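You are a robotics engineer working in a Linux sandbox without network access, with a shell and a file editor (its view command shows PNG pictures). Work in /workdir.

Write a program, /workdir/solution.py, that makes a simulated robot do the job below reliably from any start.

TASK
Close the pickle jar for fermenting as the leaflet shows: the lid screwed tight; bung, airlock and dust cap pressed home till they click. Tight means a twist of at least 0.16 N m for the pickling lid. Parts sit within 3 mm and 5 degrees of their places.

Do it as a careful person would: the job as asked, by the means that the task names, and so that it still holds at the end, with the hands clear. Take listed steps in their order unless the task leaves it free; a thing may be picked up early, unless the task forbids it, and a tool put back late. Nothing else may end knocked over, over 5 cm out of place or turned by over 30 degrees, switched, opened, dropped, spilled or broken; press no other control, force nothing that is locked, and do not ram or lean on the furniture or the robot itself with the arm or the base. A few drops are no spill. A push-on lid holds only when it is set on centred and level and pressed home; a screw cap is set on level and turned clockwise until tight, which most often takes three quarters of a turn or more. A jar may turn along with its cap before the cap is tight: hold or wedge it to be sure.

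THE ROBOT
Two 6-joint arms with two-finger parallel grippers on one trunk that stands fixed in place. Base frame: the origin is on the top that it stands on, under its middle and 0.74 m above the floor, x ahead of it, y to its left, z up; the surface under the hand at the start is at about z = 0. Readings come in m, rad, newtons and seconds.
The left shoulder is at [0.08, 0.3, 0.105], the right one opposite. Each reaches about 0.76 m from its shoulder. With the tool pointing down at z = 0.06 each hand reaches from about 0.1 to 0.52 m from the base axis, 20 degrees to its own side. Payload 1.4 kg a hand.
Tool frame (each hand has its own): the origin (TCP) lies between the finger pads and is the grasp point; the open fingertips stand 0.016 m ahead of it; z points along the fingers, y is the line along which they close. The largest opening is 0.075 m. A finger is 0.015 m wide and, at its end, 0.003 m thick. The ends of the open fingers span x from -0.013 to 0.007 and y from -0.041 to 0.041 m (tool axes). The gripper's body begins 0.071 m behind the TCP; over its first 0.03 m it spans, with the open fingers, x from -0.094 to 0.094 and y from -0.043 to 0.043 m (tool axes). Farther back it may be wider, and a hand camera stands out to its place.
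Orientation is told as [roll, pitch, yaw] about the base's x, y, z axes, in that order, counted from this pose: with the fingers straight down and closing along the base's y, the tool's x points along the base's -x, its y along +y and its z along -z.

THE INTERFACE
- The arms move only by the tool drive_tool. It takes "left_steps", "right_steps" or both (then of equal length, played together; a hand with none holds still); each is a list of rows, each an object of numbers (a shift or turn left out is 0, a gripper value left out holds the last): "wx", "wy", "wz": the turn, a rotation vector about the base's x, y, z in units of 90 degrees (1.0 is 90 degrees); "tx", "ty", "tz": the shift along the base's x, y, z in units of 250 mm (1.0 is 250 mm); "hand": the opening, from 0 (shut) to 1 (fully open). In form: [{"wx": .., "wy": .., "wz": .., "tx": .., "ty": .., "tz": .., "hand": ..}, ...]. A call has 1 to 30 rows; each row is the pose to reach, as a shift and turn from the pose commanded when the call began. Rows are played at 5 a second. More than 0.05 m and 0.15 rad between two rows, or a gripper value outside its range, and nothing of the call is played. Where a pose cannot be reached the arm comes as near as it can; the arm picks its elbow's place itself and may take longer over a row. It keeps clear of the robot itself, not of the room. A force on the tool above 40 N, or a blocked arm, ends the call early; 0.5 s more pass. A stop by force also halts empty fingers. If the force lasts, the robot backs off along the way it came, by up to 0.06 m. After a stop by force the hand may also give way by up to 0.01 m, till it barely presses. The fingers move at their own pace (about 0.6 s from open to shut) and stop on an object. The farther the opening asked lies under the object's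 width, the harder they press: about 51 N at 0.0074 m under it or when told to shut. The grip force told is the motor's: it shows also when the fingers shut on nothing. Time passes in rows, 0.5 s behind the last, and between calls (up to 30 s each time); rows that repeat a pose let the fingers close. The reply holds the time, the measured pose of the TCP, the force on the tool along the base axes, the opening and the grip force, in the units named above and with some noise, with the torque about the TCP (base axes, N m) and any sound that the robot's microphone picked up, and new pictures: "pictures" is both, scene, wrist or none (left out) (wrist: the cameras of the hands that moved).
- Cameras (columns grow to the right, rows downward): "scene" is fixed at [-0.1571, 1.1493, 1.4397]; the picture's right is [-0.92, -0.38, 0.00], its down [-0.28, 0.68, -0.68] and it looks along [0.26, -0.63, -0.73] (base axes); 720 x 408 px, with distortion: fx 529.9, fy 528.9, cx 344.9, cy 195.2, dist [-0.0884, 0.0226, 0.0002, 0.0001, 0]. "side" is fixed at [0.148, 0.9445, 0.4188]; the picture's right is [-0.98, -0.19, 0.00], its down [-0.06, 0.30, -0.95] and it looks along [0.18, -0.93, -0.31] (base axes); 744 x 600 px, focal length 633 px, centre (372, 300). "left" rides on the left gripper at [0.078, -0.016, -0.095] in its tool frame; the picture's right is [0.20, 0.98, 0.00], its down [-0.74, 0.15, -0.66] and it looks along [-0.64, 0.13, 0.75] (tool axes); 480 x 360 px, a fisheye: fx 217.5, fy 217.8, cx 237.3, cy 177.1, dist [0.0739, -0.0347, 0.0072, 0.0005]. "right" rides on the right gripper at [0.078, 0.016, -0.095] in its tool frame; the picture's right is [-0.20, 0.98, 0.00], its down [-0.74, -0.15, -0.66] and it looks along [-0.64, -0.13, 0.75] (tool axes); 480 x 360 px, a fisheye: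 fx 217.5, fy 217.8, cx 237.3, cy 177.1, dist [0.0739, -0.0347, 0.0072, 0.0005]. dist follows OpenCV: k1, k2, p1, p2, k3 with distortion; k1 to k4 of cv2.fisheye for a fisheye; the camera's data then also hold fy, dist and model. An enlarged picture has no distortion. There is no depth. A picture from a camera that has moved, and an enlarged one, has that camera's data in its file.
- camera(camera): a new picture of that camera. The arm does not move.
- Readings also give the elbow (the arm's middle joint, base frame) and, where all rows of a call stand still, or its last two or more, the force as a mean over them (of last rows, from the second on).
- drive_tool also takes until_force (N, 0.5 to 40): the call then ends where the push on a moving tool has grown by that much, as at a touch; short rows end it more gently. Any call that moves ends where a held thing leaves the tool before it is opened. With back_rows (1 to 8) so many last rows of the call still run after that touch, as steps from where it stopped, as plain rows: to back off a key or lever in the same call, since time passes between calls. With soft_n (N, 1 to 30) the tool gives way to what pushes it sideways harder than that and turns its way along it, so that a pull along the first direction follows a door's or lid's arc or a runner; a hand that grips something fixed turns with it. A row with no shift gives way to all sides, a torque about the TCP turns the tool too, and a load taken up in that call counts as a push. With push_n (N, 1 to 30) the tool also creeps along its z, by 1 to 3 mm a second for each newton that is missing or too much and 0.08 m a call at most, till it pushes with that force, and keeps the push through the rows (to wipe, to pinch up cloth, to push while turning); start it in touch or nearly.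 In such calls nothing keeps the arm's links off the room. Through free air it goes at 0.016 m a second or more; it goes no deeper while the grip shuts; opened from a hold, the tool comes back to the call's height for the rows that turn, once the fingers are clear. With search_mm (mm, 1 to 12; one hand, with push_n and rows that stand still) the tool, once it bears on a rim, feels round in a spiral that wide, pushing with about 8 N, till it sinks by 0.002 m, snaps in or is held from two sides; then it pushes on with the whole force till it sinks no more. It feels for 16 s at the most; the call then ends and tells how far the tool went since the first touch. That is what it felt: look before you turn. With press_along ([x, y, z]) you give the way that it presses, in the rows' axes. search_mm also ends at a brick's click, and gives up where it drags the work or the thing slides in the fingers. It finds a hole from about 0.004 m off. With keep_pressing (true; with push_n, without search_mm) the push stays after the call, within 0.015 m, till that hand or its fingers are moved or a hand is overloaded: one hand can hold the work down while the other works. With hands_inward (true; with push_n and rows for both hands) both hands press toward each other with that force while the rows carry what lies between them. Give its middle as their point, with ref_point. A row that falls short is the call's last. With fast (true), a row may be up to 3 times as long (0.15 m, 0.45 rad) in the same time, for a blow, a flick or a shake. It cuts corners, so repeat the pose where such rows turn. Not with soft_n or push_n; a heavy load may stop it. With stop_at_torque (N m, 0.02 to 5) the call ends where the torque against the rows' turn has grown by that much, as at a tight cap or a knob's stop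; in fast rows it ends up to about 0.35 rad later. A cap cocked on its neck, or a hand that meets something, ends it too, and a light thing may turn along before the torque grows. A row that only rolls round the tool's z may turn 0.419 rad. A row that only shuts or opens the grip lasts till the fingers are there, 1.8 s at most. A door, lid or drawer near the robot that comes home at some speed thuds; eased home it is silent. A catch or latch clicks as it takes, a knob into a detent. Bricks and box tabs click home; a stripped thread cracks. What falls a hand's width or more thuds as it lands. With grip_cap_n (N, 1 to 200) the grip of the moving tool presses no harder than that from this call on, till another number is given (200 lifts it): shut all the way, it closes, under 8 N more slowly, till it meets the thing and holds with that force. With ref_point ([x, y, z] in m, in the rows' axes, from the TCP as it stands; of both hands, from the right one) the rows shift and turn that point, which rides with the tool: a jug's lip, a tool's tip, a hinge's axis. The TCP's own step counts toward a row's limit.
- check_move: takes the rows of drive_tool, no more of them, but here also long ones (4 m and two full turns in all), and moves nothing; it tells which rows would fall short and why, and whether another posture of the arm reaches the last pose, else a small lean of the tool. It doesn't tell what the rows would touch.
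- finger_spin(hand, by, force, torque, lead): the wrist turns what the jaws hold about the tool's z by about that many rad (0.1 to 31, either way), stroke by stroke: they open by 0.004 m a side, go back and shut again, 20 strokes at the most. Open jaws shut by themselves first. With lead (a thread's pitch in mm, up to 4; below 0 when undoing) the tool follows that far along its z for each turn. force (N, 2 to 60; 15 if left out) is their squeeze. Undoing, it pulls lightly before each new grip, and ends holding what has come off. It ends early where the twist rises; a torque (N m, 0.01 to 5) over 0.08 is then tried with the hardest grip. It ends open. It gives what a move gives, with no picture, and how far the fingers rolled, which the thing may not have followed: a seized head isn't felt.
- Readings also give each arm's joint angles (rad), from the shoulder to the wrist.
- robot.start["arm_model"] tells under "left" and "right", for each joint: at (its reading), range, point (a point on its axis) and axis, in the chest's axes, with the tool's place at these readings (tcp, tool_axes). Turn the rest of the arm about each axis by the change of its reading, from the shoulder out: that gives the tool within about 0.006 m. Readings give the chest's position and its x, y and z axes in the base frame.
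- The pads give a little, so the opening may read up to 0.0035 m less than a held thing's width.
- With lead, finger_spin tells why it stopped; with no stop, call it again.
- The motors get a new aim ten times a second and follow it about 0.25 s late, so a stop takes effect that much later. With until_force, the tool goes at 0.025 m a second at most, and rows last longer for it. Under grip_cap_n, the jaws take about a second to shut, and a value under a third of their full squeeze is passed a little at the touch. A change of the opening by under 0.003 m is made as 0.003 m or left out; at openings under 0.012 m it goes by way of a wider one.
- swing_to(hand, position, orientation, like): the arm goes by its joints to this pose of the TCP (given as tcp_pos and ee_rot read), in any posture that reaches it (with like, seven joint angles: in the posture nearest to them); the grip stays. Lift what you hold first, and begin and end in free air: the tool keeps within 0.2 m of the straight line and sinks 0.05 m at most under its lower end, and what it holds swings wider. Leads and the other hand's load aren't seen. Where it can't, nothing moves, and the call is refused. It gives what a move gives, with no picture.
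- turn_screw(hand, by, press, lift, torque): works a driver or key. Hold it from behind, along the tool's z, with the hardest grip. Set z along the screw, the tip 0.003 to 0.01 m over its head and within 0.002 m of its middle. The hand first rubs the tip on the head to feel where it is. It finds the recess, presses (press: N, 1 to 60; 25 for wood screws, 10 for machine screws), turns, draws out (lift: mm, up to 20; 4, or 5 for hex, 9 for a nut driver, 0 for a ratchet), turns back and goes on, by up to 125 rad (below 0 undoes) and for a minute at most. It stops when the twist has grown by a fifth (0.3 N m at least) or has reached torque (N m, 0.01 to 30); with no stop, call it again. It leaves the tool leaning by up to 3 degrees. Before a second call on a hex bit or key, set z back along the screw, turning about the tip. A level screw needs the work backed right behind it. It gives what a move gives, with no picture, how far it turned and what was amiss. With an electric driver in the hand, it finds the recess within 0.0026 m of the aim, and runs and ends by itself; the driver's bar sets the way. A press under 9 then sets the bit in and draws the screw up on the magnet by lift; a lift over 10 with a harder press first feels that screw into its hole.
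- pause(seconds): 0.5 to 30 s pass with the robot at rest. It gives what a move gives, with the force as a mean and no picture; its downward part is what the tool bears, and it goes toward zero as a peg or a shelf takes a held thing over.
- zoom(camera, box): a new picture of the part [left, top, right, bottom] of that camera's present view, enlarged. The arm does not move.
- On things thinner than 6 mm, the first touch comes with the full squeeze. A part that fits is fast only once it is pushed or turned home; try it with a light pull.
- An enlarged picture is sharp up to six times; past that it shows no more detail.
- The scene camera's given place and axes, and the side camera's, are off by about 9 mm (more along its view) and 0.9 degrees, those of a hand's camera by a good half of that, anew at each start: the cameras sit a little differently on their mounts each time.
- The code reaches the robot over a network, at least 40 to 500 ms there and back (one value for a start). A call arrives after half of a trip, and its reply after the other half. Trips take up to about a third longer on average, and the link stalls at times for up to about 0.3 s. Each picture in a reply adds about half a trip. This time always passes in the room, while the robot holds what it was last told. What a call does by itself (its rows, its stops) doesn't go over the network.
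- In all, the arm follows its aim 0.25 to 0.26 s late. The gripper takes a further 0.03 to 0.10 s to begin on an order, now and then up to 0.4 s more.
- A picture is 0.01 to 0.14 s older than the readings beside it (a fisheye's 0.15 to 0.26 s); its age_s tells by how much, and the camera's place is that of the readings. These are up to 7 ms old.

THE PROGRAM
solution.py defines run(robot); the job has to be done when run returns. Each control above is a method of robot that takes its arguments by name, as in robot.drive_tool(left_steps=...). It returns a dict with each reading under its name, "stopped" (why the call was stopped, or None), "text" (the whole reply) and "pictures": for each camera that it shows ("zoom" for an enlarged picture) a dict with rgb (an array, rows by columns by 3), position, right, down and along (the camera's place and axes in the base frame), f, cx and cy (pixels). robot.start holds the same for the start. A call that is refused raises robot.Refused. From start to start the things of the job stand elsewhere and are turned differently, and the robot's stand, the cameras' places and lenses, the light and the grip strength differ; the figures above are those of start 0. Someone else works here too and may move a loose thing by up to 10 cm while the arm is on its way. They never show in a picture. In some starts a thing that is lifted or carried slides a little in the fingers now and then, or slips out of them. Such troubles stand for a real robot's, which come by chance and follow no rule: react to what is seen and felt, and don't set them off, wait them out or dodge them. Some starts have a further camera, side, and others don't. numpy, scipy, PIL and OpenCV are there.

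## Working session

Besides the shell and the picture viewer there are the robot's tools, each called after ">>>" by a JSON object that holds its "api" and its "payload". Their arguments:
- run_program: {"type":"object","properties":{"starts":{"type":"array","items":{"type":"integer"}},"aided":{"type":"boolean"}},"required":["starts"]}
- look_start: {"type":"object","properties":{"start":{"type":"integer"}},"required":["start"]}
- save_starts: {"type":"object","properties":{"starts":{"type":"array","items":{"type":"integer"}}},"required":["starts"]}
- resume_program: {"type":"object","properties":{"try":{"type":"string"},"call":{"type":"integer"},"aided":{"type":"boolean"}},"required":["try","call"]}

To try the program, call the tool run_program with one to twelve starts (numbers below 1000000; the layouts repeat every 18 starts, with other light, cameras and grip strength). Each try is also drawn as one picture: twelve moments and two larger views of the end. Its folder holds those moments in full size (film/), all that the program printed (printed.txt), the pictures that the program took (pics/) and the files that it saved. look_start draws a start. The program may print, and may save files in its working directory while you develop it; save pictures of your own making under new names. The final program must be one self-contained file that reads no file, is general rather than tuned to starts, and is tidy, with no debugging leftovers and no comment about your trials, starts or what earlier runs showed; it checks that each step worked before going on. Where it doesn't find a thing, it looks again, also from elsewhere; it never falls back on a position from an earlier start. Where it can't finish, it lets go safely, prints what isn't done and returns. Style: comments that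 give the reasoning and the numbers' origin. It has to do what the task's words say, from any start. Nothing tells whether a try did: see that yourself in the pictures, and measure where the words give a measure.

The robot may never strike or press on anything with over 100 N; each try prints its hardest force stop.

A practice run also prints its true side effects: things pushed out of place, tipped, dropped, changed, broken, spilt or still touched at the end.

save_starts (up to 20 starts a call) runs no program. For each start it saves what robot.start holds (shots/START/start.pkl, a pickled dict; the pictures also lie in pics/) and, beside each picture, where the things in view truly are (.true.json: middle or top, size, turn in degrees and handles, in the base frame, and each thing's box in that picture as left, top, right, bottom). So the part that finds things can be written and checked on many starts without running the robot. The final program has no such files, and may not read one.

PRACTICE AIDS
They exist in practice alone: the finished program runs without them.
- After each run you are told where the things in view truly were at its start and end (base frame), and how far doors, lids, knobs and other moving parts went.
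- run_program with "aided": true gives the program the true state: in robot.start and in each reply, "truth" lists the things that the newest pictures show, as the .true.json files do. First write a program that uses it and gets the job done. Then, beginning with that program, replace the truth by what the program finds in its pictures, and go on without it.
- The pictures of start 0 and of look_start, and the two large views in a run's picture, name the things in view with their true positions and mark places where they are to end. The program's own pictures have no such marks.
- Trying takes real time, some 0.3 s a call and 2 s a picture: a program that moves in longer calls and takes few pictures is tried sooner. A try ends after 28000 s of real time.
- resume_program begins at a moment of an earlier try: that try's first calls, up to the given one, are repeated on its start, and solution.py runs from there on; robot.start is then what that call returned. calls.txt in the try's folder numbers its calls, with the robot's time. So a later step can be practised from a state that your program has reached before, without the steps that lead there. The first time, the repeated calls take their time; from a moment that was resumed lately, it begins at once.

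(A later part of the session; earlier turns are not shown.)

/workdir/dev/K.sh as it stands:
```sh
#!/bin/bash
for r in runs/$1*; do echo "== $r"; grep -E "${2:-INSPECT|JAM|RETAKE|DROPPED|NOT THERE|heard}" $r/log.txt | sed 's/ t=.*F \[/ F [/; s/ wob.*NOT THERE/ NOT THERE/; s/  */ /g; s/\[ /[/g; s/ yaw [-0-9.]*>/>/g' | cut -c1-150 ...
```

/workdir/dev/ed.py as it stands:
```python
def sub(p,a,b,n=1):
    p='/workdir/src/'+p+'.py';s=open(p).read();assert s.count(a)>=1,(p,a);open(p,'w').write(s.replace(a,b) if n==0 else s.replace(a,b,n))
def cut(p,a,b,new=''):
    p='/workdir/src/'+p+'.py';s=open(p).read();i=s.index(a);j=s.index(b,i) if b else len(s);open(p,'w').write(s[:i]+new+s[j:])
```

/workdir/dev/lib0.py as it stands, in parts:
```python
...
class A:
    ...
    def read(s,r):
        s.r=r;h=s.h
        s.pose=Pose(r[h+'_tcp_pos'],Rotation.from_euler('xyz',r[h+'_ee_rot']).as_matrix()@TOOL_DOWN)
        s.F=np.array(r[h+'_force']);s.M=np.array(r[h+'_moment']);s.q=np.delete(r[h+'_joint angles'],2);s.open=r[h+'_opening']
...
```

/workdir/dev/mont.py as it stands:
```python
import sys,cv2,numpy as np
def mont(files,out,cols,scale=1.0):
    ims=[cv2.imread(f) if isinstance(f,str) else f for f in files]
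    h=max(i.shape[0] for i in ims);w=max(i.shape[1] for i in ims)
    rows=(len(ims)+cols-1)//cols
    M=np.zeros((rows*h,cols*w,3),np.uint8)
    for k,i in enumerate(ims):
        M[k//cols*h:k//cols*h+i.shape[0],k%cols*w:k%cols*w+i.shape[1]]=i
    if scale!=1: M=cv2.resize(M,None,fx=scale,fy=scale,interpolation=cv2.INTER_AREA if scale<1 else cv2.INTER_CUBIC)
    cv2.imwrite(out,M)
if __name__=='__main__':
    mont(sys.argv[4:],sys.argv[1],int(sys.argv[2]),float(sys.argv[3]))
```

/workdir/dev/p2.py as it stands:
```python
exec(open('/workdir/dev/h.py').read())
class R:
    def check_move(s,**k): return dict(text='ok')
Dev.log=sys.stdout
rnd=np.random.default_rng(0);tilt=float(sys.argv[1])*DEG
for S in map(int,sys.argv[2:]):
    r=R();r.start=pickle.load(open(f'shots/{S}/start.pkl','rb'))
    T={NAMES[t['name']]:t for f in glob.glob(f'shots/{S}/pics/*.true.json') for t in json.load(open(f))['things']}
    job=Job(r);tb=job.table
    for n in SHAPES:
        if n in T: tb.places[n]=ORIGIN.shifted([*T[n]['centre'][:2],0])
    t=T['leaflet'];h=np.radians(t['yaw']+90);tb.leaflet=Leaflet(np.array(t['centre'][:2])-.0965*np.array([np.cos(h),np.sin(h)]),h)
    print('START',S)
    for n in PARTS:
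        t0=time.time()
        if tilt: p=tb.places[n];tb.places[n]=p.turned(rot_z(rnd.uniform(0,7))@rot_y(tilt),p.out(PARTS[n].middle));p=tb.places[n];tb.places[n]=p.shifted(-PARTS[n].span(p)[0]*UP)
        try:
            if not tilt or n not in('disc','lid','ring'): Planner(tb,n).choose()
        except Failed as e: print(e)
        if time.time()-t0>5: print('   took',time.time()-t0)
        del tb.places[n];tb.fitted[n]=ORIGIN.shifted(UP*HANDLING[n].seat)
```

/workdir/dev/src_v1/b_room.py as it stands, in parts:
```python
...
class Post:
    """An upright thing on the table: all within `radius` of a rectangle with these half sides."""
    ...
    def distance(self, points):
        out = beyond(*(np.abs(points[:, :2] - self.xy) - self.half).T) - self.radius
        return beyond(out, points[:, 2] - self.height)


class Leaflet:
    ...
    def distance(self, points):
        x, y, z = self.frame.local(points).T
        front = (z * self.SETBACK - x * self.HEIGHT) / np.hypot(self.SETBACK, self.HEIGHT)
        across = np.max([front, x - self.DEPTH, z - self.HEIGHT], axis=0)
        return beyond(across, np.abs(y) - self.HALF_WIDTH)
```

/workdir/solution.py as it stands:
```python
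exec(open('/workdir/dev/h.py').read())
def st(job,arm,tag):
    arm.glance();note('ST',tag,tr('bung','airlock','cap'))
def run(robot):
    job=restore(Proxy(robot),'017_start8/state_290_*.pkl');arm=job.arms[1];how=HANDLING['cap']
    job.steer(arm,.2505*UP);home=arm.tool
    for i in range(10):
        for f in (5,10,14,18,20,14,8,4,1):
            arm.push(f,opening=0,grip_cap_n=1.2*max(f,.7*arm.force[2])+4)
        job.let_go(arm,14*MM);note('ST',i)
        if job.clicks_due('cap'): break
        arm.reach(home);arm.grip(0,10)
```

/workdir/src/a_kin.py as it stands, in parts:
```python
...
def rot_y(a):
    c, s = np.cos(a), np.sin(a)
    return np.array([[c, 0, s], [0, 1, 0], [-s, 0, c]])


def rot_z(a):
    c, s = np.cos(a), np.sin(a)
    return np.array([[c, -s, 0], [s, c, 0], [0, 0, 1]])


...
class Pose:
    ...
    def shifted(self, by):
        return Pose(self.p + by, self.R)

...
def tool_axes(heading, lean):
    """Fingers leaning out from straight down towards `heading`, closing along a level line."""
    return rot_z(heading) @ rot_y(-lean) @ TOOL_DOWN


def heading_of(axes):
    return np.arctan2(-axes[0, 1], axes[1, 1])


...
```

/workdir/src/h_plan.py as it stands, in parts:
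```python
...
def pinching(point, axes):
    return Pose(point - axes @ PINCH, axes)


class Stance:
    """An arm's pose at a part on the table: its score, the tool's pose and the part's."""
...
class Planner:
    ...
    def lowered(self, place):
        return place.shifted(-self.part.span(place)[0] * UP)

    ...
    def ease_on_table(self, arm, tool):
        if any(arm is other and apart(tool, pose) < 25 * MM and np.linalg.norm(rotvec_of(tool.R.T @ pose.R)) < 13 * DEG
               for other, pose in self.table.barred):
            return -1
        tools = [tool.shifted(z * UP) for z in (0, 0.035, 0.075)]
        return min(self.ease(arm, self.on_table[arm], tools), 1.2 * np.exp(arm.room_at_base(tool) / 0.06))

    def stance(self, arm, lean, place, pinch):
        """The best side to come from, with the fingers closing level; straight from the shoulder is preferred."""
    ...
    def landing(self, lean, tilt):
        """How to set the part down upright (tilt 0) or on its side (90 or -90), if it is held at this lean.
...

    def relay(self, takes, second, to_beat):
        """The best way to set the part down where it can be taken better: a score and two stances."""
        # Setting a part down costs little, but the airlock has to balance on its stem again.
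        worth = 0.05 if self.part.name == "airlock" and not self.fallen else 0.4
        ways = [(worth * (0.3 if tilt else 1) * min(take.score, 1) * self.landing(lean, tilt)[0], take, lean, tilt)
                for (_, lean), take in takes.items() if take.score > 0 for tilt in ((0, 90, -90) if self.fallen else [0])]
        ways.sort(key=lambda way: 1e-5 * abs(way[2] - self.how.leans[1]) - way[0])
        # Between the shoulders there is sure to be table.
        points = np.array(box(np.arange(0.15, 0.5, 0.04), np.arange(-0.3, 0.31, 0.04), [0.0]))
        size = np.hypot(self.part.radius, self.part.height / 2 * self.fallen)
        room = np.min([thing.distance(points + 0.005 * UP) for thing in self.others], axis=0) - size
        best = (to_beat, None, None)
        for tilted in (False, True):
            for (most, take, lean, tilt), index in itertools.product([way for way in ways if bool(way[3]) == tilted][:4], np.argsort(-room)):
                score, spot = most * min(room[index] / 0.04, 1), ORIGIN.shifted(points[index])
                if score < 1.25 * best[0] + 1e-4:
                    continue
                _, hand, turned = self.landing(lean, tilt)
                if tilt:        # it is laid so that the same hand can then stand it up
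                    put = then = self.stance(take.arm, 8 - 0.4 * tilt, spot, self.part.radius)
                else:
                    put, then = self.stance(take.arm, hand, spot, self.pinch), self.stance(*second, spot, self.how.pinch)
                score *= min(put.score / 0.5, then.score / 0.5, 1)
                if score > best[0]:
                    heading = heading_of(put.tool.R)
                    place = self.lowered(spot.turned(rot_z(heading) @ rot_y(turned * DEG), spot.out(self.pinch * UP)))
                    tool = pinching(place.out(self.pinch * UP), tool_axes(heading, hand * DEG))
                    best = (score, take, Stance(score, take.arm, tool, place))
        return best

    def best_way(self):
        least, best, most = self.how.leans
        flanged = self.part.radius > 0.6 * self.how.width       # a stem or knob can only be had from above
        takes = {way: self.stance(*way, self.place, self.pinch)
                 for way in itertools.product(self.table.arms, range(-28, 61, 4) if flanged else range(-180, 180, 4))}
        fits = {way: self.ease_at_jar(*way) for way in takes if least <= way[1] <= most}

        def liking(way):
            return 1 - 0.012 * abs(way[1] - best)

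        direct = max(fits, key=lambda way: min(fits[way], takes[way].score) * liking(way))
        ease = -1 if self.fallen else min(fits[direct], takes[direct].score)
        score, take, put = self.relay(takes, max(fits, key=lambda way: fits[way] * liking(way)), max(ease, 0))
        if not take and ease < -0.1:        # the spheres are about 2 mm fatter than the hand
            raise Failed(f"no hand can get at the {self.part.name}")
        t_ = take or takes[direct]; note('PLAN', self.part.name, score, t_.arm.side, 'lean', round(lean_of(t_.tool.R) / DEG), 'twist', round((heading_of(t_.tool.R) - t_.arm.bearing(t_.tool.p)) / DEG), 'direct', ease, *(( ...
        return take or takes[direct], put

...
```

View /workdir/start0/pics/000_scene.png

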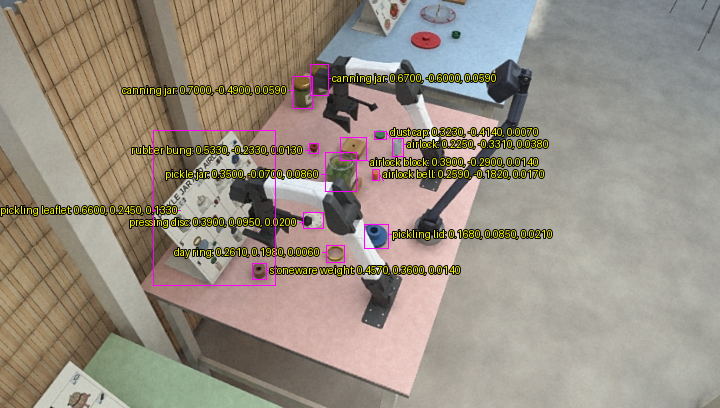

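```bash
cd /workdir && cat > /tmp/e.py <<'EOF'
exec(open('/workdir/dev/ed.py').read())
cut('h_plan','        ways.sort(key=lambda way: 1e-5','    def best_way','''        ways = sorted((way for way in ways if way[0] > 0), key=lambda way: 1e-5 * abs(way[2] - self.how.leans[1]) - way[0])
        points, appeal = self.free_points(second[0])
        best = (to_beat, None, None)
        for most, take, lean, tilt in [way for way in ways if not way[3]][:4] + [way for way in ways if way[3]][:4]:
            _, hand, turned = self.landing(lean, tilt)
            for index in np.argsort(-appeal):
                score, spot = most * appeal[index], ORIGIN.shifted(points[index])
                if score < 1.25 * best[0] + 1e-4:
                    break
                if tilt:        # it is laid so that the same hand can then stand it up
                    put = then = self.stance(take.arm, 8 - 0.4 * tilt, spot, self.part.radius)
                else:
                    put, then = self.stance(take.arm, hand, spot, self.pinch), self.stance(*second, spot, self.how.pinch)
                if min(put.score, then.score) > 0:
                    heading = heading_of(put.tool.R)
                    place = self.lowered(spot.turned(rot_z(heading) @ rot_y(turned * DEG), spot.out(self.pinch * UP)))
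                    tool = pinching(place.out(self.pinch * UP), tool_axes(heading, hand * DEG))
                    score *= min(self.ease_on_table(take.arm, tool) / 0.5, then.score / 0.5, 1)
                    if score > best[0]:
                        best = (score, take, Stance(score, take.arm, tool, place))
        return best

''')
sub('h_plan','''    def relay(self''','''    def free_points(self, arm):
        """Points between the shoulders, where there is sure to be table, and how well each suits the part and this arm."""
        points = np.array(box(np.arange(0.17, 0.5, 0.04), np.arange(-0.3, 0.31, 0.04), [0.0]))
        foot_plates = [Post(each.kinematics.base, 0, 0.1, (0.04, 0.1)) for each in self.table.arms]
        size = np.hypot(self.part.radius, self.part.height / 2 * self.fallen)
        room = np.min([thing.distance(points + 0.005 * UP) for thing in self.others + foot_plates], axis=0) - size
        reach = np.linalg.norm((points - arm.kinematics.base)[:, :2], axis=1)
        return points, np.clip(room / 0.05, 0, 1) * (1 - np.abs(reach - 0.32))

    def relay(self''')
EOF
python /tmp/e.py; time python dev/p2.py 0 0 1 2 3 4 5 6 7 8 9 10 11 12 13 14 15 16 17 | grep -E 'START|via|hand|took' | cut -c1-170
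```

```text
START 0
START 1
[0] PLAN bell 0.4 right lean -4 twist -20 direct 0.31 via [210. -20.   0.] tilt 0.0 lean -4.0
[0] PLAN cap 0.27 right lean -24 twist -29 direct -0.4 via [210. -20.   0.] tilt 0.0 lean -24.0
START 2
START 3
START 4
START 5
START 6
[0] PLAN weight 0.4 left lean 20 twist 0 direct -1.84 via [210. -20.   0.] tilt 0.0 lean 20.0
START 7
START 8
START 9
START 10
START 11
START 12
[0] PLAN ring 0.4 left lean 28 twist 0 direct -1.84 via [210. -20.   0.] tilt 0.0 lean 28.0
START 13
START 14
[0] PLAN lid 0.39 left lean 32 twist 0 direct -1.0 via [170.  20.   0.] tilt 0.0 lean 32.0
START 15
START 16
[0] PLAN lid 0.4 left lean 32 twist 0 direct -1.02 via [210. -20.   0.] tilt 0.0 lean 32.0
START 17
[0] PLAN cap 0.38 right lean -16 twist -19 direct 0.23 via [210. -20.   0.] tilt 0.0 lean -16.0
real	2m26.447s
user	2m26.399s
sys	0m0.128s
```

```bash
cd /workdir && (python dev/p2.py 90 0 3 11 > /tmp/a.txt &  python dev/p2.py 180 0 3 11 > /tmp/b.txt; wait); cut -c1-170 /tmp/a.txt /tmp/b.txt; echo "exec(open('/workdir/dev/h.py').read())" > solution.py
```

```text
START 0
[0] PLAN weight 0.27 left lean -26 twist 98 direct -1 via [206.6 -56.3   5.5] tilt 15.16 lean 48.84
[0] PLAN bung 0.12 right lean 18 twist -42 direct -1 via [222.6 -71.4  16.5] tilt 90.0 lean 18.0
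[0] PLAN airlock 0.11 right lean -10 twist 15 direct -1 via [229.3  41.9  17.5] tilt 90.0 lean -10.0
[0] PLAN bell 0.17 right lean 42 twist 35 direct -1 via [204.8 -17.2   2.9] tilt 14.29 lean -33.71
[0] allowed? right -17 42 ok
[0] PLAN cap 0.2 right lean -14 twist -44 direct -1 via [209.  -21.9  11.7] tilt 32.56 lean 43.44
START 3
[0] PLAN weight 0.28 left lean -26 twist 97 direct -1 via [207.9 -15.5   5.5] tilt 15.16 lean 48.84
[0] allowed? left 10 -26 ok
[0] PLAN bung 0.11 right lean -18 twist -61 direct -1 via [206.8 -26.1   4.4] tilt 23.88 lean 48.12
[0] allowed? right -2 -18 ok
[0] PLAN airlock 0.11 right lean 22 twist 0 direct -1 via [229.3  41.9  17.5] tilt 90.0 lean 22.0
[0] PLAN bell 0.1 right lean -18 twist -43 direct -1 via [205.9 -27.7   4.3] tilt 21.43 lean 50.57
[0] PLAN cap 0.04 right lean -10 twist 64 direct -1 via [208.9 -22.1  12.9] tilt 36.56 lean 43.44
START 11
[0] PLAN weight 0.29 right lean 46 twist -21 direct -1 via [213.7  18.3   4.5] tilt 12.45 lean -31.55
[0] PLAN bung 0.12 left lean 2 twist 55 direct -1 via [223.4  30.5  16.5] tilt 90.0 lean 2.0
[0] PLAN airlock 0.39 left lean 42 twist -73 direct -1 via [250.  60.   0.] tilt 0.0 lean -48.0
[0] PLAN bell 0.22 right lean 42 twist 10 direct -1 via [215.3  17.5   2.9] tilt 14.29 lean -33.71
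[0] PLAN cap 0.29 right lean 46 twist 67 direct -1 via [211.3  19.7   7.1] tilt 19.2 lean -24.8
START 0
[0] PLAN weight 0.03 left lean 44 twist -4 direct -1 via [256.3 317.4  27. ] tilt 103.55 lean -32.45
[0] PLAN bung 0.04 right lean -24 twist -102 direct -1 via [ 179.4 -153.2   23.4] tilt 108.06 lean 47.94
[0] allowed? right -27 48 ok
[0] PLAN airlock 0.07 right lean -24 twist -74 direct -1 via [ 204.3 -188.1   39.8] tilt 107.7 lean 48.3
[0] allowed? right 0 -24 ok
[0] allowed? right -27 48 ok
[0] PLAN bell 0.06 left lean 40 twist 49 direct -1 via [231.5 145.   23.2] tilt 111.64 lean -28.36
[0] PLAN cap 0.01 right lean 48 twist 0 direct -1 via [ 167.7 -136.8   23.3] tilt 99.23 lean -32.77
[0] allowed? right 17 48 ok
START 3
[0] PLAN weight 0.04 left lean -24 twist 52 direct -1 via [223.5  72.2  28.1] tilt 106.44 lean 49.56
[0] PLAN bung 0.04 left lean 44 twist -2 direct -1 via [225.1 146.4  22.6] tilt 105.58 lean -30.43
[0] PLAN airlock 0.08 right lean 44 twist -5 direct -1 via [135.3 -91.3  36.7] tilt 105.12 lean -30.88
[0] PLAN bell 0.05 right lean 40 twist -2 direct -1 via [ 206.9 -198.1   23.2] tilt 111.64 lean -28.36
[0] allowed? right 13 -28 ok
[0] PLAN cap 0.01 left lean 48 twist 0 direct -1 via [167.4  97.   23.3] tilt 99.23 lean -32.77
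START 11
[0] PLAN weight 0.04 right lean 44 twist -1 direct -1 via [157.8 -86.1  27. ] tilt 103.55 lean -32.45
[0] PLAN bung 0.03 right lean 44 twist 11 direct -1 via [ 185.1 -186.3   22.6] tilt 105.58 lean -30.43
[0] allowed? right 8 -30 ok
[0] PLAN airlock 0.08 left lean 44 twist 5 direct -1 via [272.3 315.5  36.7] tilt 105.12 lean -30.88
[0] PLAN bell 0.06 left lean 40 twist -4 direct -1 via [265.  236.2  23.2] tilt 111.64 lean -28.36
[0] allowed? left 6 40 ok
[0] PLAN cap 0.01 left lean 48 twist -1 direct -1 via [167.4  97.   23.3] tilt 99.23 lean -32.77
```

>>> {"api": "run_program", "payload": {"starts": [1,13,8,12,2,11], "aided": true}}

```text
start 1: the program ran to its end; ended at 510 s after 297 calls; force stops 0; side effects: none; picture: runs/024_start1/film.png
truly, at the start (base frame, m): pressing disc middle [0.287, 0.231, 0.02], turned -99.0 degrees; stoneware weight middle [0.451, -0.343, 0.014], turned 55.0 degrees; day ring middle [0.217, -0.016, 0.006], turned -100.0 degrees; airlock bell middle [0.139, -0.428, 0.017], turned -114.0 degrees; pickling lid middle [0.409, -0.014, 0.021], turned -177.0 degrees; rubber bung middle [0.545, -0.218, 0.013], turned 61.0 degrees; airlock middle [0.281, -0.252, 0.038], turned 58.0 degrees; dust cap middle [0.131, -0.371, 0.007], turned 177.0 degrees; airlock block middle [0.44, -0.44, 0.014], turned -90.0 degrees; pickle jar middle [0.4, -0.22, 0.086], turned -90.0 degrees; pickling leaflet middle [0.63, 0.053, 0.133], turned -98.0 degrees
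truly, at the end (base frame, m): pressing disc middle [0.398, -0.222, 0.14], turned -162.0 degrees; stoneware weight middle [0.398, -0.221, 0.139], turned 173.0 degrees; day ring middle [0.399, -0.22, 0.173], turned -150.0 degrees; airlock bell middle [0.4, -0.221, 0.23], turned -98.0 degrees; pickling lid middle [0.4, -0.22, 0.17], turned 67.0 degrees; rubber bung middle [0.4, -0.22, 0.19], turned 6.0 degrees; airlock middle [0.4, -0.22, 0.221], turned -11.0 degrees; dust cap middle [0.131, -0.371, 0.007], turned 177.0 degrees; airlock block middle [0.44, -0.44, 0.014], turned -90.0 degrees; pickle jar middle [0.4, -0.22, 0.086], turned -91.0 degrees; pressing plunger middle [0.4, 0.79, 0.05], turned -90.0 degrees
Stopped, as no hand can get at the cap. Not fitted: cap.

start 13: the program ran to its end; ended at 502 s after 308 calls; force stops 0; side effects: none; picture: runs/024_start13/film.png
truly, at the start (base frame, m): pressing disc middle [0.232, 0.134, 0.02], turned 67.0 degrees; stoneware weight middle [0.517, -0.087, 0.014], turned 44.0 degrees; day ring middle [0.264, 0.295, 0.006], turned 120.0 degrees; airlock bell middle [0.155, -0.131, 0.017], turned -89.0 degrees; pickling lid middle [0.416, 0.195, 0.021], turned -40.0 degrees; rubber bung middle [0.322, -0.223, 0.013], turned 114.0 degrees; airlock middle [0.556, -0.266, 0.038], turned 59.0 degrees; dust cap middle [0.356, -0.346, 0.007], turned 103.0 degrees; airlock block middle [0.44, -0.29, 0.014], turned -90.0 degrees; pickle jar middle [0.4, -0.07, 0.086], turned -90.0 degrees; pickling leaflet middle [0.682, 0.185, 0.133], turned -91.0 degrees; canning jar middle [0.75, -0.49, 0.059], turned -76.0 degrees; canning jar middle [0.72, -0.6, 0.059], turned -101.0 degrees
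truly, at the end (base frame, m): pressing disc middle [0.399, -0.071, 0.14], turned 31.0 degrees; stoneware weight middle [0.4, -0.071, 0.139], turned 30.0 degrees; day ring middle [0.4, -0.069, 0.173], turned 163.0 degrees; airlock bell middle [0.399, -0.069, 0.23], turned 175.0 degrees; pickling lid middle [0.4, -0.07, 0.17], turned 117.0 degrees; rubber bung middle [0.4, -0.07, 0.19], turned 136.0 degrees; airlock middle [0.4, -0.07, 0.221], turned 88.0 degrees; dust cap middle [0.4, -0.07, 0.256], turned 126.0 degrees; airlock block middle [0.44, -0.29, 0.014], turned -90.0 degrees; pickle jar middle [0.4, -0.07, 0.086], turned -92.0 degrees
The jar is closed: the lid is tight, and the bung, the airlock and the cap are home.

start 8: the program ran to its end; ended at 644 s after 343 calls; force stops 0; side effects: none; picture: runs/024_start8/film.png
truly, at the start (base frame, m): pressing disc middle [0.224, 0.124, 0.02], turned -148.0 degrees; stoneware weight middle [0.2, -0.015, 0.014], turned 27.0 degrees; day ring middle [0.392, 0.23, 0.006], turned -84.0 degrees; airlock bell middle [0.346, -0.387, 0.017], turned -72.0 degrees; pickling lid middle [0.35, 0.024, 0.021], turned -78.0 degrees; rubber bung middle [0.399, -0.489, 0.013], turned -82.0 degrees; airlock middle [0.544, -0.133, 0.038], turned -98.0 degrees; dust cap middle [0.326, -0.325, 0.007], turned 165.0 degrees; airlock block middle [0.44, -0.34, 0.014], turned -90.0 degrees; pickle jar middle [0.4, -0.12, 0.086], turned -90.0 degrees; pickling leaflet middle [0.668, 0.166, 0.133], turned -95.0 degrees; canning jar middle [0.75, -0.54, 0.059], turned -76.0 degrees
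truly, at the end (base frame, m): pressing disc middle [0.399, -0.121, 0.14], turned 169.0 degrees; stoneware weight middle [0.399, -0.121, 0.139], turned -11.0 degrees; day ring middle [0.401, -0.12, 0.173], turned -119.0 degrees; airlock bell middle [0.399, -0.12, 0.23], turned -107.0 degrees; pickling lid middle [0.4, -0.12, 0.17], turned 162.0 degrees; rubber bung middle [0.4, -0.12, 0.19], turned -24.0 degrees; airlock middle [0.4, -0.12, 0.221], turned -117.0 degrees; dust cap middle [0.4, -0.12, 0.256], turned 153.0 degrees; airlock block middle [0.44, -0.34, 0.014], turned -90.0 degrees; pickle jar middle [0.4, -0.12, 0.086], turned -92.0 degrees
The jar is closed: the lid is tight, and the bung, the airlock and the cap are home.

start 12: the program ran to its end; ended at 728 s after 367 calls; force stops 0; side effects: none; picture: runs/024_start12/film.png
truly, at the start (base frame, m): pressing disc middle [0.193, 0.093, 0.02], turned 70.0 degrees; stoneware weight middle [0.347, -0.081, 0.014], turned 40.0 degrees; day ring middle [0.448, 0.218, 0.006], turned -155.0 degrees; airlock bell middle [0.289, -0.575, 0.017], turned -106.0 degrees; pickling lid middle [0.38, 0.055, 0.021], turned 134.0 degrees; rubber bung middle [0.199, -0.118, 0.013], turned -23.0 degrees; airlock middle [0.251, -0.227, 0.038], turned 175.0 degrees; dust cap middle [0.202, -0.355, 0.007], turned 32.0 degrees; pickle jar middle [0.4, -0.22, 0.086], turned -90.0 degrees; airlock block middle [0.44, -0.44, 0.014], turned -90.0 degrees; pickling leaflet middle [0.704, 0.029, 0.133], turned -86.0 degrees
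truly, at the end (base frame, m): pressing disc middle [0.399, -0.219, 0.14], turned 8.0 degrees; stoneware weight middle [0.4, -0.219, 0.139], turned 10.0 degrees; day ring middle [0.4, -0.22, 0.173], turned 97.0 degrees; airlock bell middle [0.4, -0.222, 0.23], turned -113.0 degrees; pickling lid middle [0.4, -0.22, 0.17], turned 8.0 degrees; rubber bung middle [0.4, -0.22, 0.19], turned -60.0 degrees; airlock middle [0.4, -0.22, 0.221], turned -122.0 degrees; dust cap middle [0.4, -0.22, 0.256], turned -27.0 degrees; airlock block middle [0.44, -0.44, 0.014], turned -90.0 degrees; pickle jar middle [0.4, -0.22, 0.086], turned -92.0 degrees
The jar is closed: the lid is tight, and the bung, the airlock and the cap are home.

start 2: the program ran to its end; ended at 630 s after 302 calls; force stops 0; side effects: none; picture: runs/024_start2/film.png
truly, at the start (base frame, m): pressing disc middle [0.347, 0.067, 0.02], turned 88.0 degrees; stoneware weight middle [0.318, -0.039, 0.014], turned -166.0 degrees; day ring middle [0.265, 0.163, 0.006], turned -137.0 degrees; airlock bell middle [0.35, -0.663, 0.017], turned 143.0 degrees; pickling lid middle [0.114, -0.096, 0.021], turned 72.0 degrees; rubber bung middle [0.341, -0.272, 0.013], turned -94.0 degrees; airlock middle [0.225, -0.449, 0.038], turned 27.0 degrees; dust cap middle [0.204, -0.235, 0.007], turned 125.0 degrees; airlock block middle [0.39, -0.39, 0.014], turned -90.0 degrees; pickle jar middle [0.35, -0.17, 0.086], turned -90.0 degrees; pickling leaflet middle [0.585, 0.053, 0.133], turned -92.0 degrees; canning jar middle [0.7, -0.59, 0.059], turned -76.0 degrees
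truly, at the end (base frame, m): pressing disc middle [0.35, -0.17, 0.14], turned 57.0 degrees; stoneware weight middle [0.349, -0.17, 0.139], turned 160.0 degrees; day ring middle [0.349, -0.17, 0.173], turned 179.0 degrees; airlock bell middle [0.35, -0.171, 0.23], turned -140.0 degrees; pickling lid middle [0.35, -0.17, 0.17], turned -166.0 degrees; rubber bung middle [0.35, -0.17, 0.19], turned -154.0 degrees; airlock middle [0.35, -0.17, 0.221], turned 162.0 degrees; dust cap middle [0.35, -0.17, 0.256], turned -148.0 degrees; airlock block middle [0.39, -0.39, 0.014], turned -90.0 degrees; pickle jar middle [0.35, -0.17, 0.086], turned -92.0 degrees; pressing plunger middle [0.35, 0.84, 0.05], turned -90.0 degrees
The jar is closed: the lid is tight, and the bung, the airlock and the cap are home.

start 11: the program ran to its end; ended at 515 s after 318 calls; force stops 0; side effects: none; picture: runs/024_start11/film.png
truly, at the start (base frame, m): pressing disc middle [0.139, 0.531, 0.02], turned -88.0 degrees; stoneware weight middle [0.299, 0.071, 0.014], turned -30.0 degrees; day ring middle [0.34, 0.677, 0.006], turned -147.0 degrees; airlock bell middle [0.121, 0.048, 0.017], turned 116.0 degrees; pickling lid middle [0.395, 0.36, 0.021], turned -111.0 degrees; rubber bung middle [0.213, 0.149, 0.013], turned -129.0 degrees; airlock middle [0.286, -0.101, 0.038], turned 173.0 degrees; dust cap middle [0.334, -0.234, 0.007], turned -122.0 degrees; pickle jar middle [0.4, 0.18, 0.086], turned -90.0 degrees; airlock block middle [0.44, -0.04, 0.014], turned -90.0 degrees; canning jar middle [0.72, -0.35, 0.059], turned -101.0 degrees; pickling leaflet middle [0.659, 0.525, 0.133], turned -84.0 degrees; canning jar middle [0.75, -0.24, 0.059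], turned -76.0 degrees
truly, at the end (base frame, m): pressing disc middle [0.398, 0.18, 0.14], turned 176.0 degrees; stoneware weight middle [0.399, 0.18, 0.139], turned 23.0 degrees; day ring middle [0.4, 0.181, 0.173], turned 145.0 degrees; airlock bell middle [0.399, 0.18, 0.23], turned -127.0 degrees; pickling lid middle [0.4, 0.18, 0.17], turned 127.0 degrees; rubber bung middle [0.4, 0.18, 0.19], turned 165.0 degrees; airlock middle [0.4, 0.18, 0.221], turned -145.0 degrees; dust cap middle [0.4, 0.18, 0.256], turned -77.0 degrees; pickle jar middle [0.4, 0.18, 0.086], turned -92.0 degrees; pickling leaflet middle [0.659, 0.525, 0.133], turned -84.0 degrees
The jar is closed: the lid is tight, and the bung, the airlock and the cap are home.
```

```bash
cd /workdir; dev/K.sh 024 'JAM|RETAKE|DROPPED|NOT THERE|heard|via|SET DOWN|allowed|TUMBLED'
```

```text
== runs/024_start1
[23] measure disc sup 0.08 169 NOT THERE
[26] measure disc sup 0.95 171 wob 0.14 moved [0.2 -5.8 0.7] axis [-0.1 -0.4] err [-7. -1. 0.2] off [0. 0.4 0.6 1.5 -0.6 -2.3] TUMBLED 0 <disc [-172 4
[29] measure disc sup 0.92 170 wob 0.16 moved [-1.6 -3.5 0.5] axis [0.1 -0.2] err [-3.4 0.5 0.4] off [0. 0.4 0.6 1.6 -0.6 -2.4] TUMBLED 0 <disc [-172 
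[31] measure disc sup 0.84 169 wob 0.09 moved [-0.6 -0.2 0.2] axis [0.1 -0.1] err [-3.9 -0.1 0.3] off [0. 0.4 0.6 1.6 -0.5 -2.4] TUMBLED 0 <disc [-172
[33] measure disc sup 0.93 167 wob 0.08 moved [-1. 0.1 -0.2] axis [0. -0.1] err [-4.8 -0.1 -0. ] off [0. 0.4 0.6 1.6 -0.5 -2.4] TUMBLED 0 <disc [-172 
[191] F [0.4,-0.1,20.] M [0.08,-0.2,0.01] o 31.5 32.6 {'heard': 'snap'}
[205] allowed? right 4 32 every row is in reach
[227] F [-1.5,0.1,15.7] M [-0.07,-0.07,-0.03] o 34.7 21.8 {'heard': 'snap'}
[240] PLAN bell 0.39 right lean -12 twist -20 direct 0.24 via [210. -20. 0.] tilt 0.0 lean -12.0
[241] allowed? right -8 -12 every row is in reach
[256] SET DOWN [209.7 -20. 0.1] [0.4 -0.3 57.3]
[259] measure bell sup 0.99 146 wob 0.12 moved [0.2 -0.3 1.7] axis [0.5 -0.3] err [-8.9 -2.2 0.7] off [0. 0.4 0.3 1.7 -0.6 -1.6] TUMBLED 1 <bell [-179
[262] measure bell sup 0.97 149 wob 0.21 moved [2.9 3.7 -3.7] axis [-0.5 -1. ] err [-5.8 -1.9 -3.8] off [0. 0.5 0.1 2.6 -0.6 -1.7] TUMBLED 1 <bell [-1
[264] measure bell sup 0.75 149 wob 0.13 moved [0.3 0.4 0.2] axis [-0.7 -1. ] err [-7. -3.7 -4.4] off [0. 0.6 -0.3 3.5 -0.7 -1.7] TUMBLED 1 <bell [-17
[266] measure bell sup 0.79 149 wob 0.12 moved [-0.8 -0.8 0.6] axis [1.5 1.8] err [-6.2 -2.4 -2. ] off [0. 0.6 -0.2 2.9 -0.6 -1.8] TUMBLED 2 <bell [-1
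[281] PLAN cap 0.25 right lean -24 twist -28 direct -0.65 via [210. -20. 0.] tilt 0.0 lean -24.0
[282] allowed? right -32 -24 l short: row 18, 19, 20, 21, 22, 23, 24 
[282] PLAN cap 0.22 right lean -24 twist -48 direct -0.65 via [210. -20. 0.] tilt 0.0 lean -24.0
[283] allowed? right -43 -24 l short: row 18, 19, 20, 21, 22, 23, 24 
[283] PLAN cap 0.18 right lean -12 twist -39 direct -0.65 via [210. -20. 0.] tilt 0.0 lean -12.0
[284] allowed? right -57 -12 l short: row 18, 19, 20, 21, 22, 23, 24 
[284] PLAN cap 0.17 right lean -28 twist -67 direct -0.65 via [209.9 -19.9 0.3] tilt 0.73 lean -27.27
[285] allowed? right -54 -28 l short: row 18, 19, 20, 21, 22, 23, 24 
[285] PLAN cap 0.16 right lean -24 twist 67 direct -0.65 via [210. -20. 0.] tilt 0.0 lean -24.0
[286] allowed? right -59 -24 nd would fall short: row 21, 22, 23, 24 
[286] PLAN cap 0.14 right lean -12 twist -58 direct -0.65 via [210. -20. 0.] tilt 0.0 lean -12.0
[287] allowed? right -68 -12 l short: row 18, 19, 20, 21, 22, 23, 24 
[287] PLAN cap 0.14 right lean -12 twist 58 direct -0.65 via [210. -20. 0.] tilt 0.0 lean -12.0
[288] allowed? right -68 -12 nd would fall short: row 21, 22, 23, 24 
[288] PLAN cap 0.13 right lean 0 twist -30 direct -0.65 via [210. -20. 0.] tilt 0.0 lean -0.0
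[289] allowed? right -75 0 l short: row 18, 19, 20, 21, 22, 23, 24 
[289] PLAN cap 0.11 right lean 0 twist -50 direct -0.65 via [210. -20. 0.] tilt 0.0 lean -0.0
[290] allowed? right -83 0 l short: row 18, 19, 20, 21, 22, 23, 24 
[290] PLAN cap 0.11 right lean 0 twist 50 direct -0.65 via [210. -20. 0.] tilt 0.0 lean -0.0
[291] allowed? right -83 0 fall short: row 19, 20, 21, 22, 23, 24 
[291] PLAN cap 0.06 right lean -32 twist -9 direct -0.65 via [209.5 -19.4 1.8] tilt 4.73 lean -27.27
[292] allowed? right -15 -32 fall short: row 19, 20, 21, 22, 23, 24 
[292] PLAN cap 0.06 right lean 12 twist -41 direct -0.65 via [210. -20. 0.] tilt 0.0 lean 12.0
[293] allowed? right -101 12 l short: row 18, 19, 20, 21, 22, 23, 24 
[293] PLAN cap 0.03 right lean -32 twist 86 direct -0.65 via [209.5 -19.4 1.8] tilt 4.73 lean -27.27
[294] allowed? right -71 -32 ort: row 17, 18, 19, 20, 21, 22, 23, 24 
[294] PLAN cap 0.03 right lean -32 twist -86 direct -0.65 via [209.5 -19.4 1.8] tilt 4.73 lean -27.27
[295] allowed? right -71 -32 ort: row 17, 18, 19, 20, 21, 22, 23, 24 
[295] PLAN cap 0.01 right lean 12 twist 41 direct -0.65 via [210. -20. 0.] tilt 0.0 lean 12.0
[296] allowed? right -101 12 ort: row 17, 18, 19, 20, 21, 22, 23, 24 
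Stopped, as no hand can get at the cap. Not fitted: cap.
== runs/024_start11
[10] measure weight sup 0.21 221 NOT THERE
[33] allowed? left 18 24 every row is in reach
[154] measure ring sup 0.09 244 NOT THERE
[157] measure ring sup 0.89 250 wob 0.15 moved [-1.2 -0.7 1. ] axis [0.3 -0.4] err [-17.4 -0.5 0.8] off [-0. 0.3 0.3 4.6 0.5 1.4] TUMBLED 0 <ring [6 4
[160] measure ring sup 0.87 250 wob 0.18 moved [-0.3 -0.2 -0.3] axis [0.1 -0.1] err [-18.9 -0.5 0.3] off [-0. 0.3 0.3 4.5 0.5 1.4] TUMBLED 0 <ring [6 
[162] measure ring sup 0.85 246 wob 0.09 moved [-0.4 1. -1.9] axis [0.1 0.1] err [-19. 0.9 -1. ] off [-0. 0.2 0.3 4.5 0.5 1.4] TUMBLED 0 <ring [6 489 
[164] measure ring sup 0.87 244 wob 0.08 moved [-0.5 0. 1.4] axis [-0. -0.] err [-19.5 0.9 0.3] off [-0. 0.2 0.3 4.5 0.5 1.4] TUMBLED 0 <ring [6 489 6
[180] allowed? left -13 28 every row is in reach
[204] F [0.7,-0.3,18.5] M [0.01,-0.15,0.06] o 31.0 28.1 {'heard': 'snap'}
[242] F [0.1,-0.7,17.9] M [0.18,-0.05,0.05] o 34.5 27.8 {'heard': 'snap'}
[256] allowed? left 12 44 every row is in reach
[304] F [-0.6,0.5,8.3] M [-0.09,-0.05,-0.04] o 43.0 14.2 {'heard': 'snap'}
The jar is closed: the lid is tight, and the bung, the airlock and the cap are home.
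== runs/024_start12
[140] PLAN ring 0.4 left lean 28 twist 0 direct -1.8 via [290. -60. 0.] tilt 0.0 lean 28.0
[156] SET DOWN [290. -61.7 5. ] [-0.2 0.2 57.3]
[159] measure ring sup 0.9 250 wob 0.16 moved [0.2 0.1 -1. ] axis [0.5 1.2] err [-0.8 13.3 2. ] off [-0. 0. 0.2 2.7 4.7 -2.1] TUMBLED 1 <ring [-108 14
[163] measure ring sup 0.9 249 wob 0.18 moved [13.2 -3.8 -2.3] axis [0.4 -0.6] err [6.4 -3.3 0. ] off [-0. 0.2 -0.6 0.8 1.7 -1.7] TUMBLED 1 <ring [-45
[166] measure ring sup 0.86 252 wob 0.22 moved [-0.3 -0.3 0.3] axis [0.8 -0.1] err [6. -4.8 0.6] off [-0. 0.2 -0.6 0.4 2.1 -1.6] TUMBLED 1 <ring [-45 
[168] measure ring sup 0.88 249 wob 0.11 moved [1. -0.2 -0.6] axis [0.3 -0.1] err [7.8 -5.1 0.1] off [-0. 0.2 -0.6 0.3 2.2 -1.6] TUMBLED 0 <ring [-45 
[170] measure ring sup 0.84 248 wob 0.1 moved [0. -0.2 -0.2] axis [0.1 -0.1] err [8. -5.5 -0.1] off [-0. 0.1 -0.6 0.3 2.3 -1.6] TUMBLED 0 <ring [-45 1
[186] allowed? right 12 28 every row is in reach
[211] F [1.7,-0.1,22.] M [0.07,-0.03,0.02] o 30.4 35.2 {'heard': 'snap'}
[225] allowed? right -13 32 every row is in reach
[254] F [-0.1,0.8,16.6] M [-0.02,-0.14,0.] o 34.0 28.8 {'heard': 'snap'}
[279] DROPPED bell [-70.5 -326.2 196.1]
[279] DROPPED bell
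[283] measure bell sup 0.93 149 wob 0.21 moved [26.3 -18.4 6.4] axis [-50.5 27. ] err [14. -2.8 6.4] off [-0. -0.2 -0.5 1.9 0.6 -0.1] TUMBLED 88 <bell
[283] PLAN bell 0.23 right lean 44 twist 14 direct -1 via [214. -21.3 2.1] tilt 10.29 lean -33.71
[286] measure bell sup 0.92 147 wob 0.17 moved [-0.9 -3.8 5. ] axis [-50.6 26.9] err [13. -6.6 11.4] off [-0. -0.2 -0.5 1.9 0.6 -0.1] TUMBLED 89 <bell
[288] measure bell sup 0.93 145 wob 0.09 moved [-0.5 -1. 0.5] axis [-50.6 26.8] err [12.5 -7.6 11.9] off [-0. -0.2 -0.5 1.9 0.6 -0.1] TUMBLED 89 <bell
[290] measure bell sup 0.73 129 wob 0.11 moved [1.7 -6.7 -3.2] axis [-46.9 32.5] err [14.2 -14.3 8.7] off [-0. -0.2 -0.5 1.9 0.6 -0.1] TUMBLED 85 <bel
[300] SET DOWN [213.9 -20.7 1.1] [-9.7 3.2 56.4]
[303] measure bell sup 1.0 143 wob 0.11 moved [10.5 0.1 8.1] axis [1.5 0.1] err [0.4 -2.8 4.6] off [-0. 0.2 -0.6 0.6 1.5 -0.1] TUMBLED 1 <bell [-169 2
[306] measure bell sup 0.97 149 wob 0.19 moved [-0.8 -0.7 -3.7] axis [-0.1 -1.9] err [4. -5.4 -2.2] off [-0. 0.4 -0.7 1.8 1.7 -1.1] TUMBLED 2 <bell [-
[308] measure bell sup 0.8 149 wob 0.13 moved [1.8 0.9 -0.2] axis [-0.6 -1.2] err [4.5 -7.2 -3.5] off [-0. 0.5 -1. 2.7 1.8 -1.2] TUMBLED 1 <bell [-169
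[310] measure bell sup 0.79 149 wob 0.12 moved [-1. -0.7 0.4] axis [1.3 2. ] err [4.9 -5.8 -1.4] off [-0. 0.4 -1. 2.1 1.8 -1.2] TUMBLED 2 <bell [-169 
[326] allowed? right -46 32 every row is in reach
[330] allowed? right -51 32 right hand would fall short: row 16 
[353] F [-1.3,-0.6,14.8] M [-0.07,-0.1,0.04] o 42.2 21.8 {'heard': 'snap'}
The jar is closed: the lid is tight, and the bung, the airlock and the cap are home.
== runs/024_start13
[147] allowed? left -4 36 every row is in reach
[196] F [-0.9,0.4,19.6] M [0.17,-0.05,-0.07] o 31.3 29.6 {'heard': 'snap'}
[232] F [-1.2,-0.9,17.4] M [0.27,-0.15,0.08] o 34.4 29.1 {'heard': 'snap'}
[246] allowed? right -28 48 every row is in reach
[294] F [-2.9,-1.9,13.5] M [0.05,-0.11,-0.04] o 42.8 22.1 {'heard': 'snap'}
The jar is closed: the lid is tight, and the bung, the airlock and the cap are home.
== runs/024_start2
[69] allowed? right 1 32 every row is in reach
[187] F [0.9,1.5,20.5] M [-0.1,-0.05,-0.02] o 30.6 32.0 {'heard': 'snap'}
[201] allowed? right 3 32 every row is in reach
[228] F [0.4,0.1,17.9] M [-0.02,-0.04,0.01] o 34.2 26.3 {'heard': 'snap'}
[264] allowed? right -63 32 every row is in reach
[288] F [-3.1,0.4,10.5] M [-0.01,-0.05,-0.05] o 42.5 15.9 {'heard': 'snap'}
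The jar is closed: the lid is tight, and the bung, the airlock and the cap are home.
== runs/024_start8
[192] F [0.2,-0.5,20.] M [0.,-0.16,0.03] o 31.9 32.6 {'heard': 'snap'}
[232] F [0.3,1.2,17.8] M [-0.11,-0.18,0.] o 34.6 26.3 {'heard': 'snap'}
[274] allowed? right 19 36 every row is in reach
[286] F [-1.7,0.5,-0.7] M [0.03,-0.04,0.02] o 0.0 40.6 stopped in row 5 (right hand): the held thing left the tool; the commanded pose is now the {'he
[286] DROPPED cap [-18. -176.9 194.2]
[286] DROPPED cap
[292] measure cap sup 0.8 225 wob 0.44 moved [-0.2 1.3 2.3] axis [-0.1 1.7] err [-1.4 -8.7 1.5] off [-0. 0.3 -1. 1.6 0.9 -3.5] TUMBLED 2 <cap [-40 -19
[295] measure cap sup 0.81 199 wob 0.19 moved [-0.7 0.4 -1.6] axis [-0.3 -0.2] err [-0.3 -6.1 -0.5] off [-0. 0.3 -1.1 1.8 0.9 -3.8] TUMBLED 0 <cap [-4
[297] measure cap sup 0.42 178 NOT THERE
[302] measure cap sup 0.85 221 wob 0.62 moved [0.1 0.2 0.5] axis [0.3 0.8] err [-0.4 -6.1 0.8] off [-0. 0.3 -1. 1.6 0.5 -3.9] TUMBLED 1 <cap [-92 -110
[303] allowed? right 13 36 every row is in reach
[307] measure cap sup 0.81 201 wob 0.2 moved [-0.5 -0.2 -0.9] axis [0.6 -1.3] err [1.1 -6.5 0. ] off [-0. 0.3 -1.1 1.5 1.4 -4.8] TUMBLED 1 <cap [-92 -
[309] measure cap sup 0.81 190 wob 0.1 moved [-0.4 0.7 -0.2] axis [0.1 -0.1] err [1. -6.2 -0.1] off [-0. 0.3 -1.1 1.4 1.5 -4.8] TUMBLED 0 <cap [-92 -1
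[311] measure cap sup 0.79 187 wob 0.09 moved [0.2 0.4 0.3] axis [-0. -0.] err [1.1 -5.8 0.1] off [-0. 0.3 -1.1 1.4 1.5 -4.8] TUMBLED 0 <cap [-92 -110
[329] F [-1.7,1.3,9.4] M [0.04,-0.05,-0.01] o 42.6 15.8 {'heard': 'snap'}
The jar is closed: the lid is tight, and the bung, the airlock and the cap are home.
```

```bash
cd /workdir && ls runs/018_start1; head -c 5000 runs/018_start1/printed.txt; ls runs/024_start1/*.pkl
```

```text
calls.txt
cm.pkl
film
film.png
pics
printed.txt
solution.py
{'stopped': None, 'text': 'every row is in reach', 'every row is in reach': '', 'truth': [{'name': 'pressing disc', 'centre': [0.287, 0.231, 0.02], 'size': [0.072, 0.072, 0.04], 'yaw': -99.0, 'tilt': 0, 'foot_top_z': [0.0, 0.04]}, {'name': 'stoneware weight', 'centre': [0.451, -0.343, 0.014], 'size': [0.042, 0.04, 0.028], 'yaw': 55.0, 'tilt': 0, 'foot_top_z': [0.0, 0.028]}, {'name': 'day ring', 'centre': [0.217, -0.016, 0.006], 'size': [0.058, 0.057, 0.012], 'yaw': -100.0, 'tilt': 0, 'foot_top_z': [0.0, 0.012]}, {'name': 'airlock bell', 'centre': [0.139, -0.428, 0.017], 'size': [0.024, 0.024, 0.033], 'yaw': -114.0, 'tilt': 0, 'foot_top_z': [0.0, 0.033]}, {'name': 'pickling lid', 'centre': [0.409, -0.014, 0.021], 'size': [0.095, 0.095, 0.042], 'yaw': -177.0, 'tilt': 0, 'foot_top_z': [0.0, 0.042]}, {'name': 'rubber bung', 'centre': [0.545, -0.218, 0.013], 'size': [0.033, 0.031, 0.026], 'yaw': 61.0, 'tilt': 0, 'foot_top_z': [0.0, 0.026]}, {'name': 'airlock', 'centre': [0.281, -0.252, 0.038], 'size': [0.036, 0.036, 0.076], 'yaw': 58.0, 'tilt': 0, 'foot_top_z': [0.0, 0.076]}, {'name': 'dust cap', 'centre': [0.131, -0.371, 0.007], 'size': [0.044, 0.044, 0.013], 'yaw': 177.0, 'tilt': 0, 'foot_top_z': [0.0, 0.013]}, {'name': 'airlock block', 'centre': [0.44, -0.44, 0.014], 'size': [0.08, 0.08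, 0.028], 'yaw': -90.0, 'tilt': 0, 'foot_top_z': [0.0, 0.028]}, {'name': 'pickle jar', 'centre': [0.4, -0.22, 0.086], 'size': [0.092, 0.092, 0.155], 'yaw': -90.0, 'tilt': 0, 'foot_top_z': [0.008, 0.163]}, {'name': 'pickling leaflet', 'centre': [0.63, 0.053, 0.133], 'size': [0.42, 0.193, 0.265], 'yaw': -98.0, 'tilt': 0, 'foot_top_z': [0.0, 0.265]}], 'pictures': {}}
{'stopped': None, 'text': 'every row is in reach', 'every row is in reach': '', 'truth': [{'name': 'pressing disc', 'centre': [0.287, 0.231, 0.02], 'size': [0.072, 0.072, 0.04], 'yaw': -99.0, 'tilt': 0, 'foot_top_z': [0.0, 0.04]}, {'name': 'stoneware weight', 'centre': [0.451, -0.343, 0.014], 'size': [0.042, 0.04, 0.028], 'yaw': 55.0, 'tilt': 0, 'foot_top_z': [0.0, 0.028]}, {'name': 'day ring', 'centre': [0.217, -0.016, 0.006], 'size': [0.058, 0.057, 0.012], 'yaw': -100.0, 'tilt': 0, 'foot_top_z': [0.0, 0.012]}, {'name': 'airlock bell', 'centre': [0.139, -0.428, 0.017], 'size': [0.024, 0.024, 0.033], 'yaw': -114.0, 'tilt': 0, 'foot_top_z': [0.0, 0.033]}, {'name': 'pickling lid', 'centre': [0.409, -0.014, 0.021], 'size': [0.095, 0.095, 0.042], 'yaw': -177.0, 'tilt': 0, 'foot_top_z': [0.0, 0.042]}, {'name': 'rubber bung', 'centre': [0.545, -0.218, 0.013], 'size': [0.033, 0.031, 0.026], 'yaw': 61.0, 'tilt': 0, 'foot_top_z': [0.0, 0.026]}, {'name': 'airlock', 'centre': [0.281, -0.252, 0.038], 'size': [0.036, 0.036, 0.076], 'yaw': 58.0, 'tilt': 0, 'foot_top_z': [0.0, 0.076]}, {'name': 'dust cap', 'centre': [0.131, -0.371, 0.007], 'size': [0.044, 0.044, 0.013], 'yaw': 177.0, 'tilt': 0, 'foot_top_z': [0.0, 0.013]}, {'name': 'airlock block', 'centre': [0.44, -0.44, 0.014], 'size': [0.08, 0.08, 0.028], 'yaw': -90.0, 'tilt': 0, 'foot_top_z': [0.0, 0.028]}, {'name': 'pickle jar', 'centre': [0.4, -0.22, 0.086], 'size': [0.092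, 0.092, 0.155], 'yaw': -90.0, 'tilt': 0, 'foot_top_z': [0.008, 0.163]}, {'name': 'pickling leaflet', 'centre': [0.63, 0.053, 0.133], 'size': [0.42, 0.193, 0.265], 'yaw': -98.0, 'tilt': 0, 'foot_top_z': [0.0, 0.265]}], 'pictures': {}}
500 75.54628372192383
runs/024_start1/state_140_lid_done.pkl
runs/024_start1/state_159_ring_over.pkl
runs/024_start1/state_164_ring_done.pkl
runs/024_start1/state_17_survey.pkl
runs/024_start1/state_184_bung_over.pkl
runs/024_start1/state_204_bung_done.pkl
runs/024_start1/state_222_airlock_over.pkl
runs/024_start1/state_240_airlock_done.pkl
runs/024_start1/state_276_bell_over.pkl
runs/024_start1/state_281_bell_done.pkl
runs/024_start1/state_44_disc_over.pkl
runs/024_start1/state_51_disc_done.pkl
runs/024_start1/state_68_weight_over.pkl
runs/024_start1/state_75_weight_done.pkl
runs/024_start1/state_92_lid_over.pkl
```

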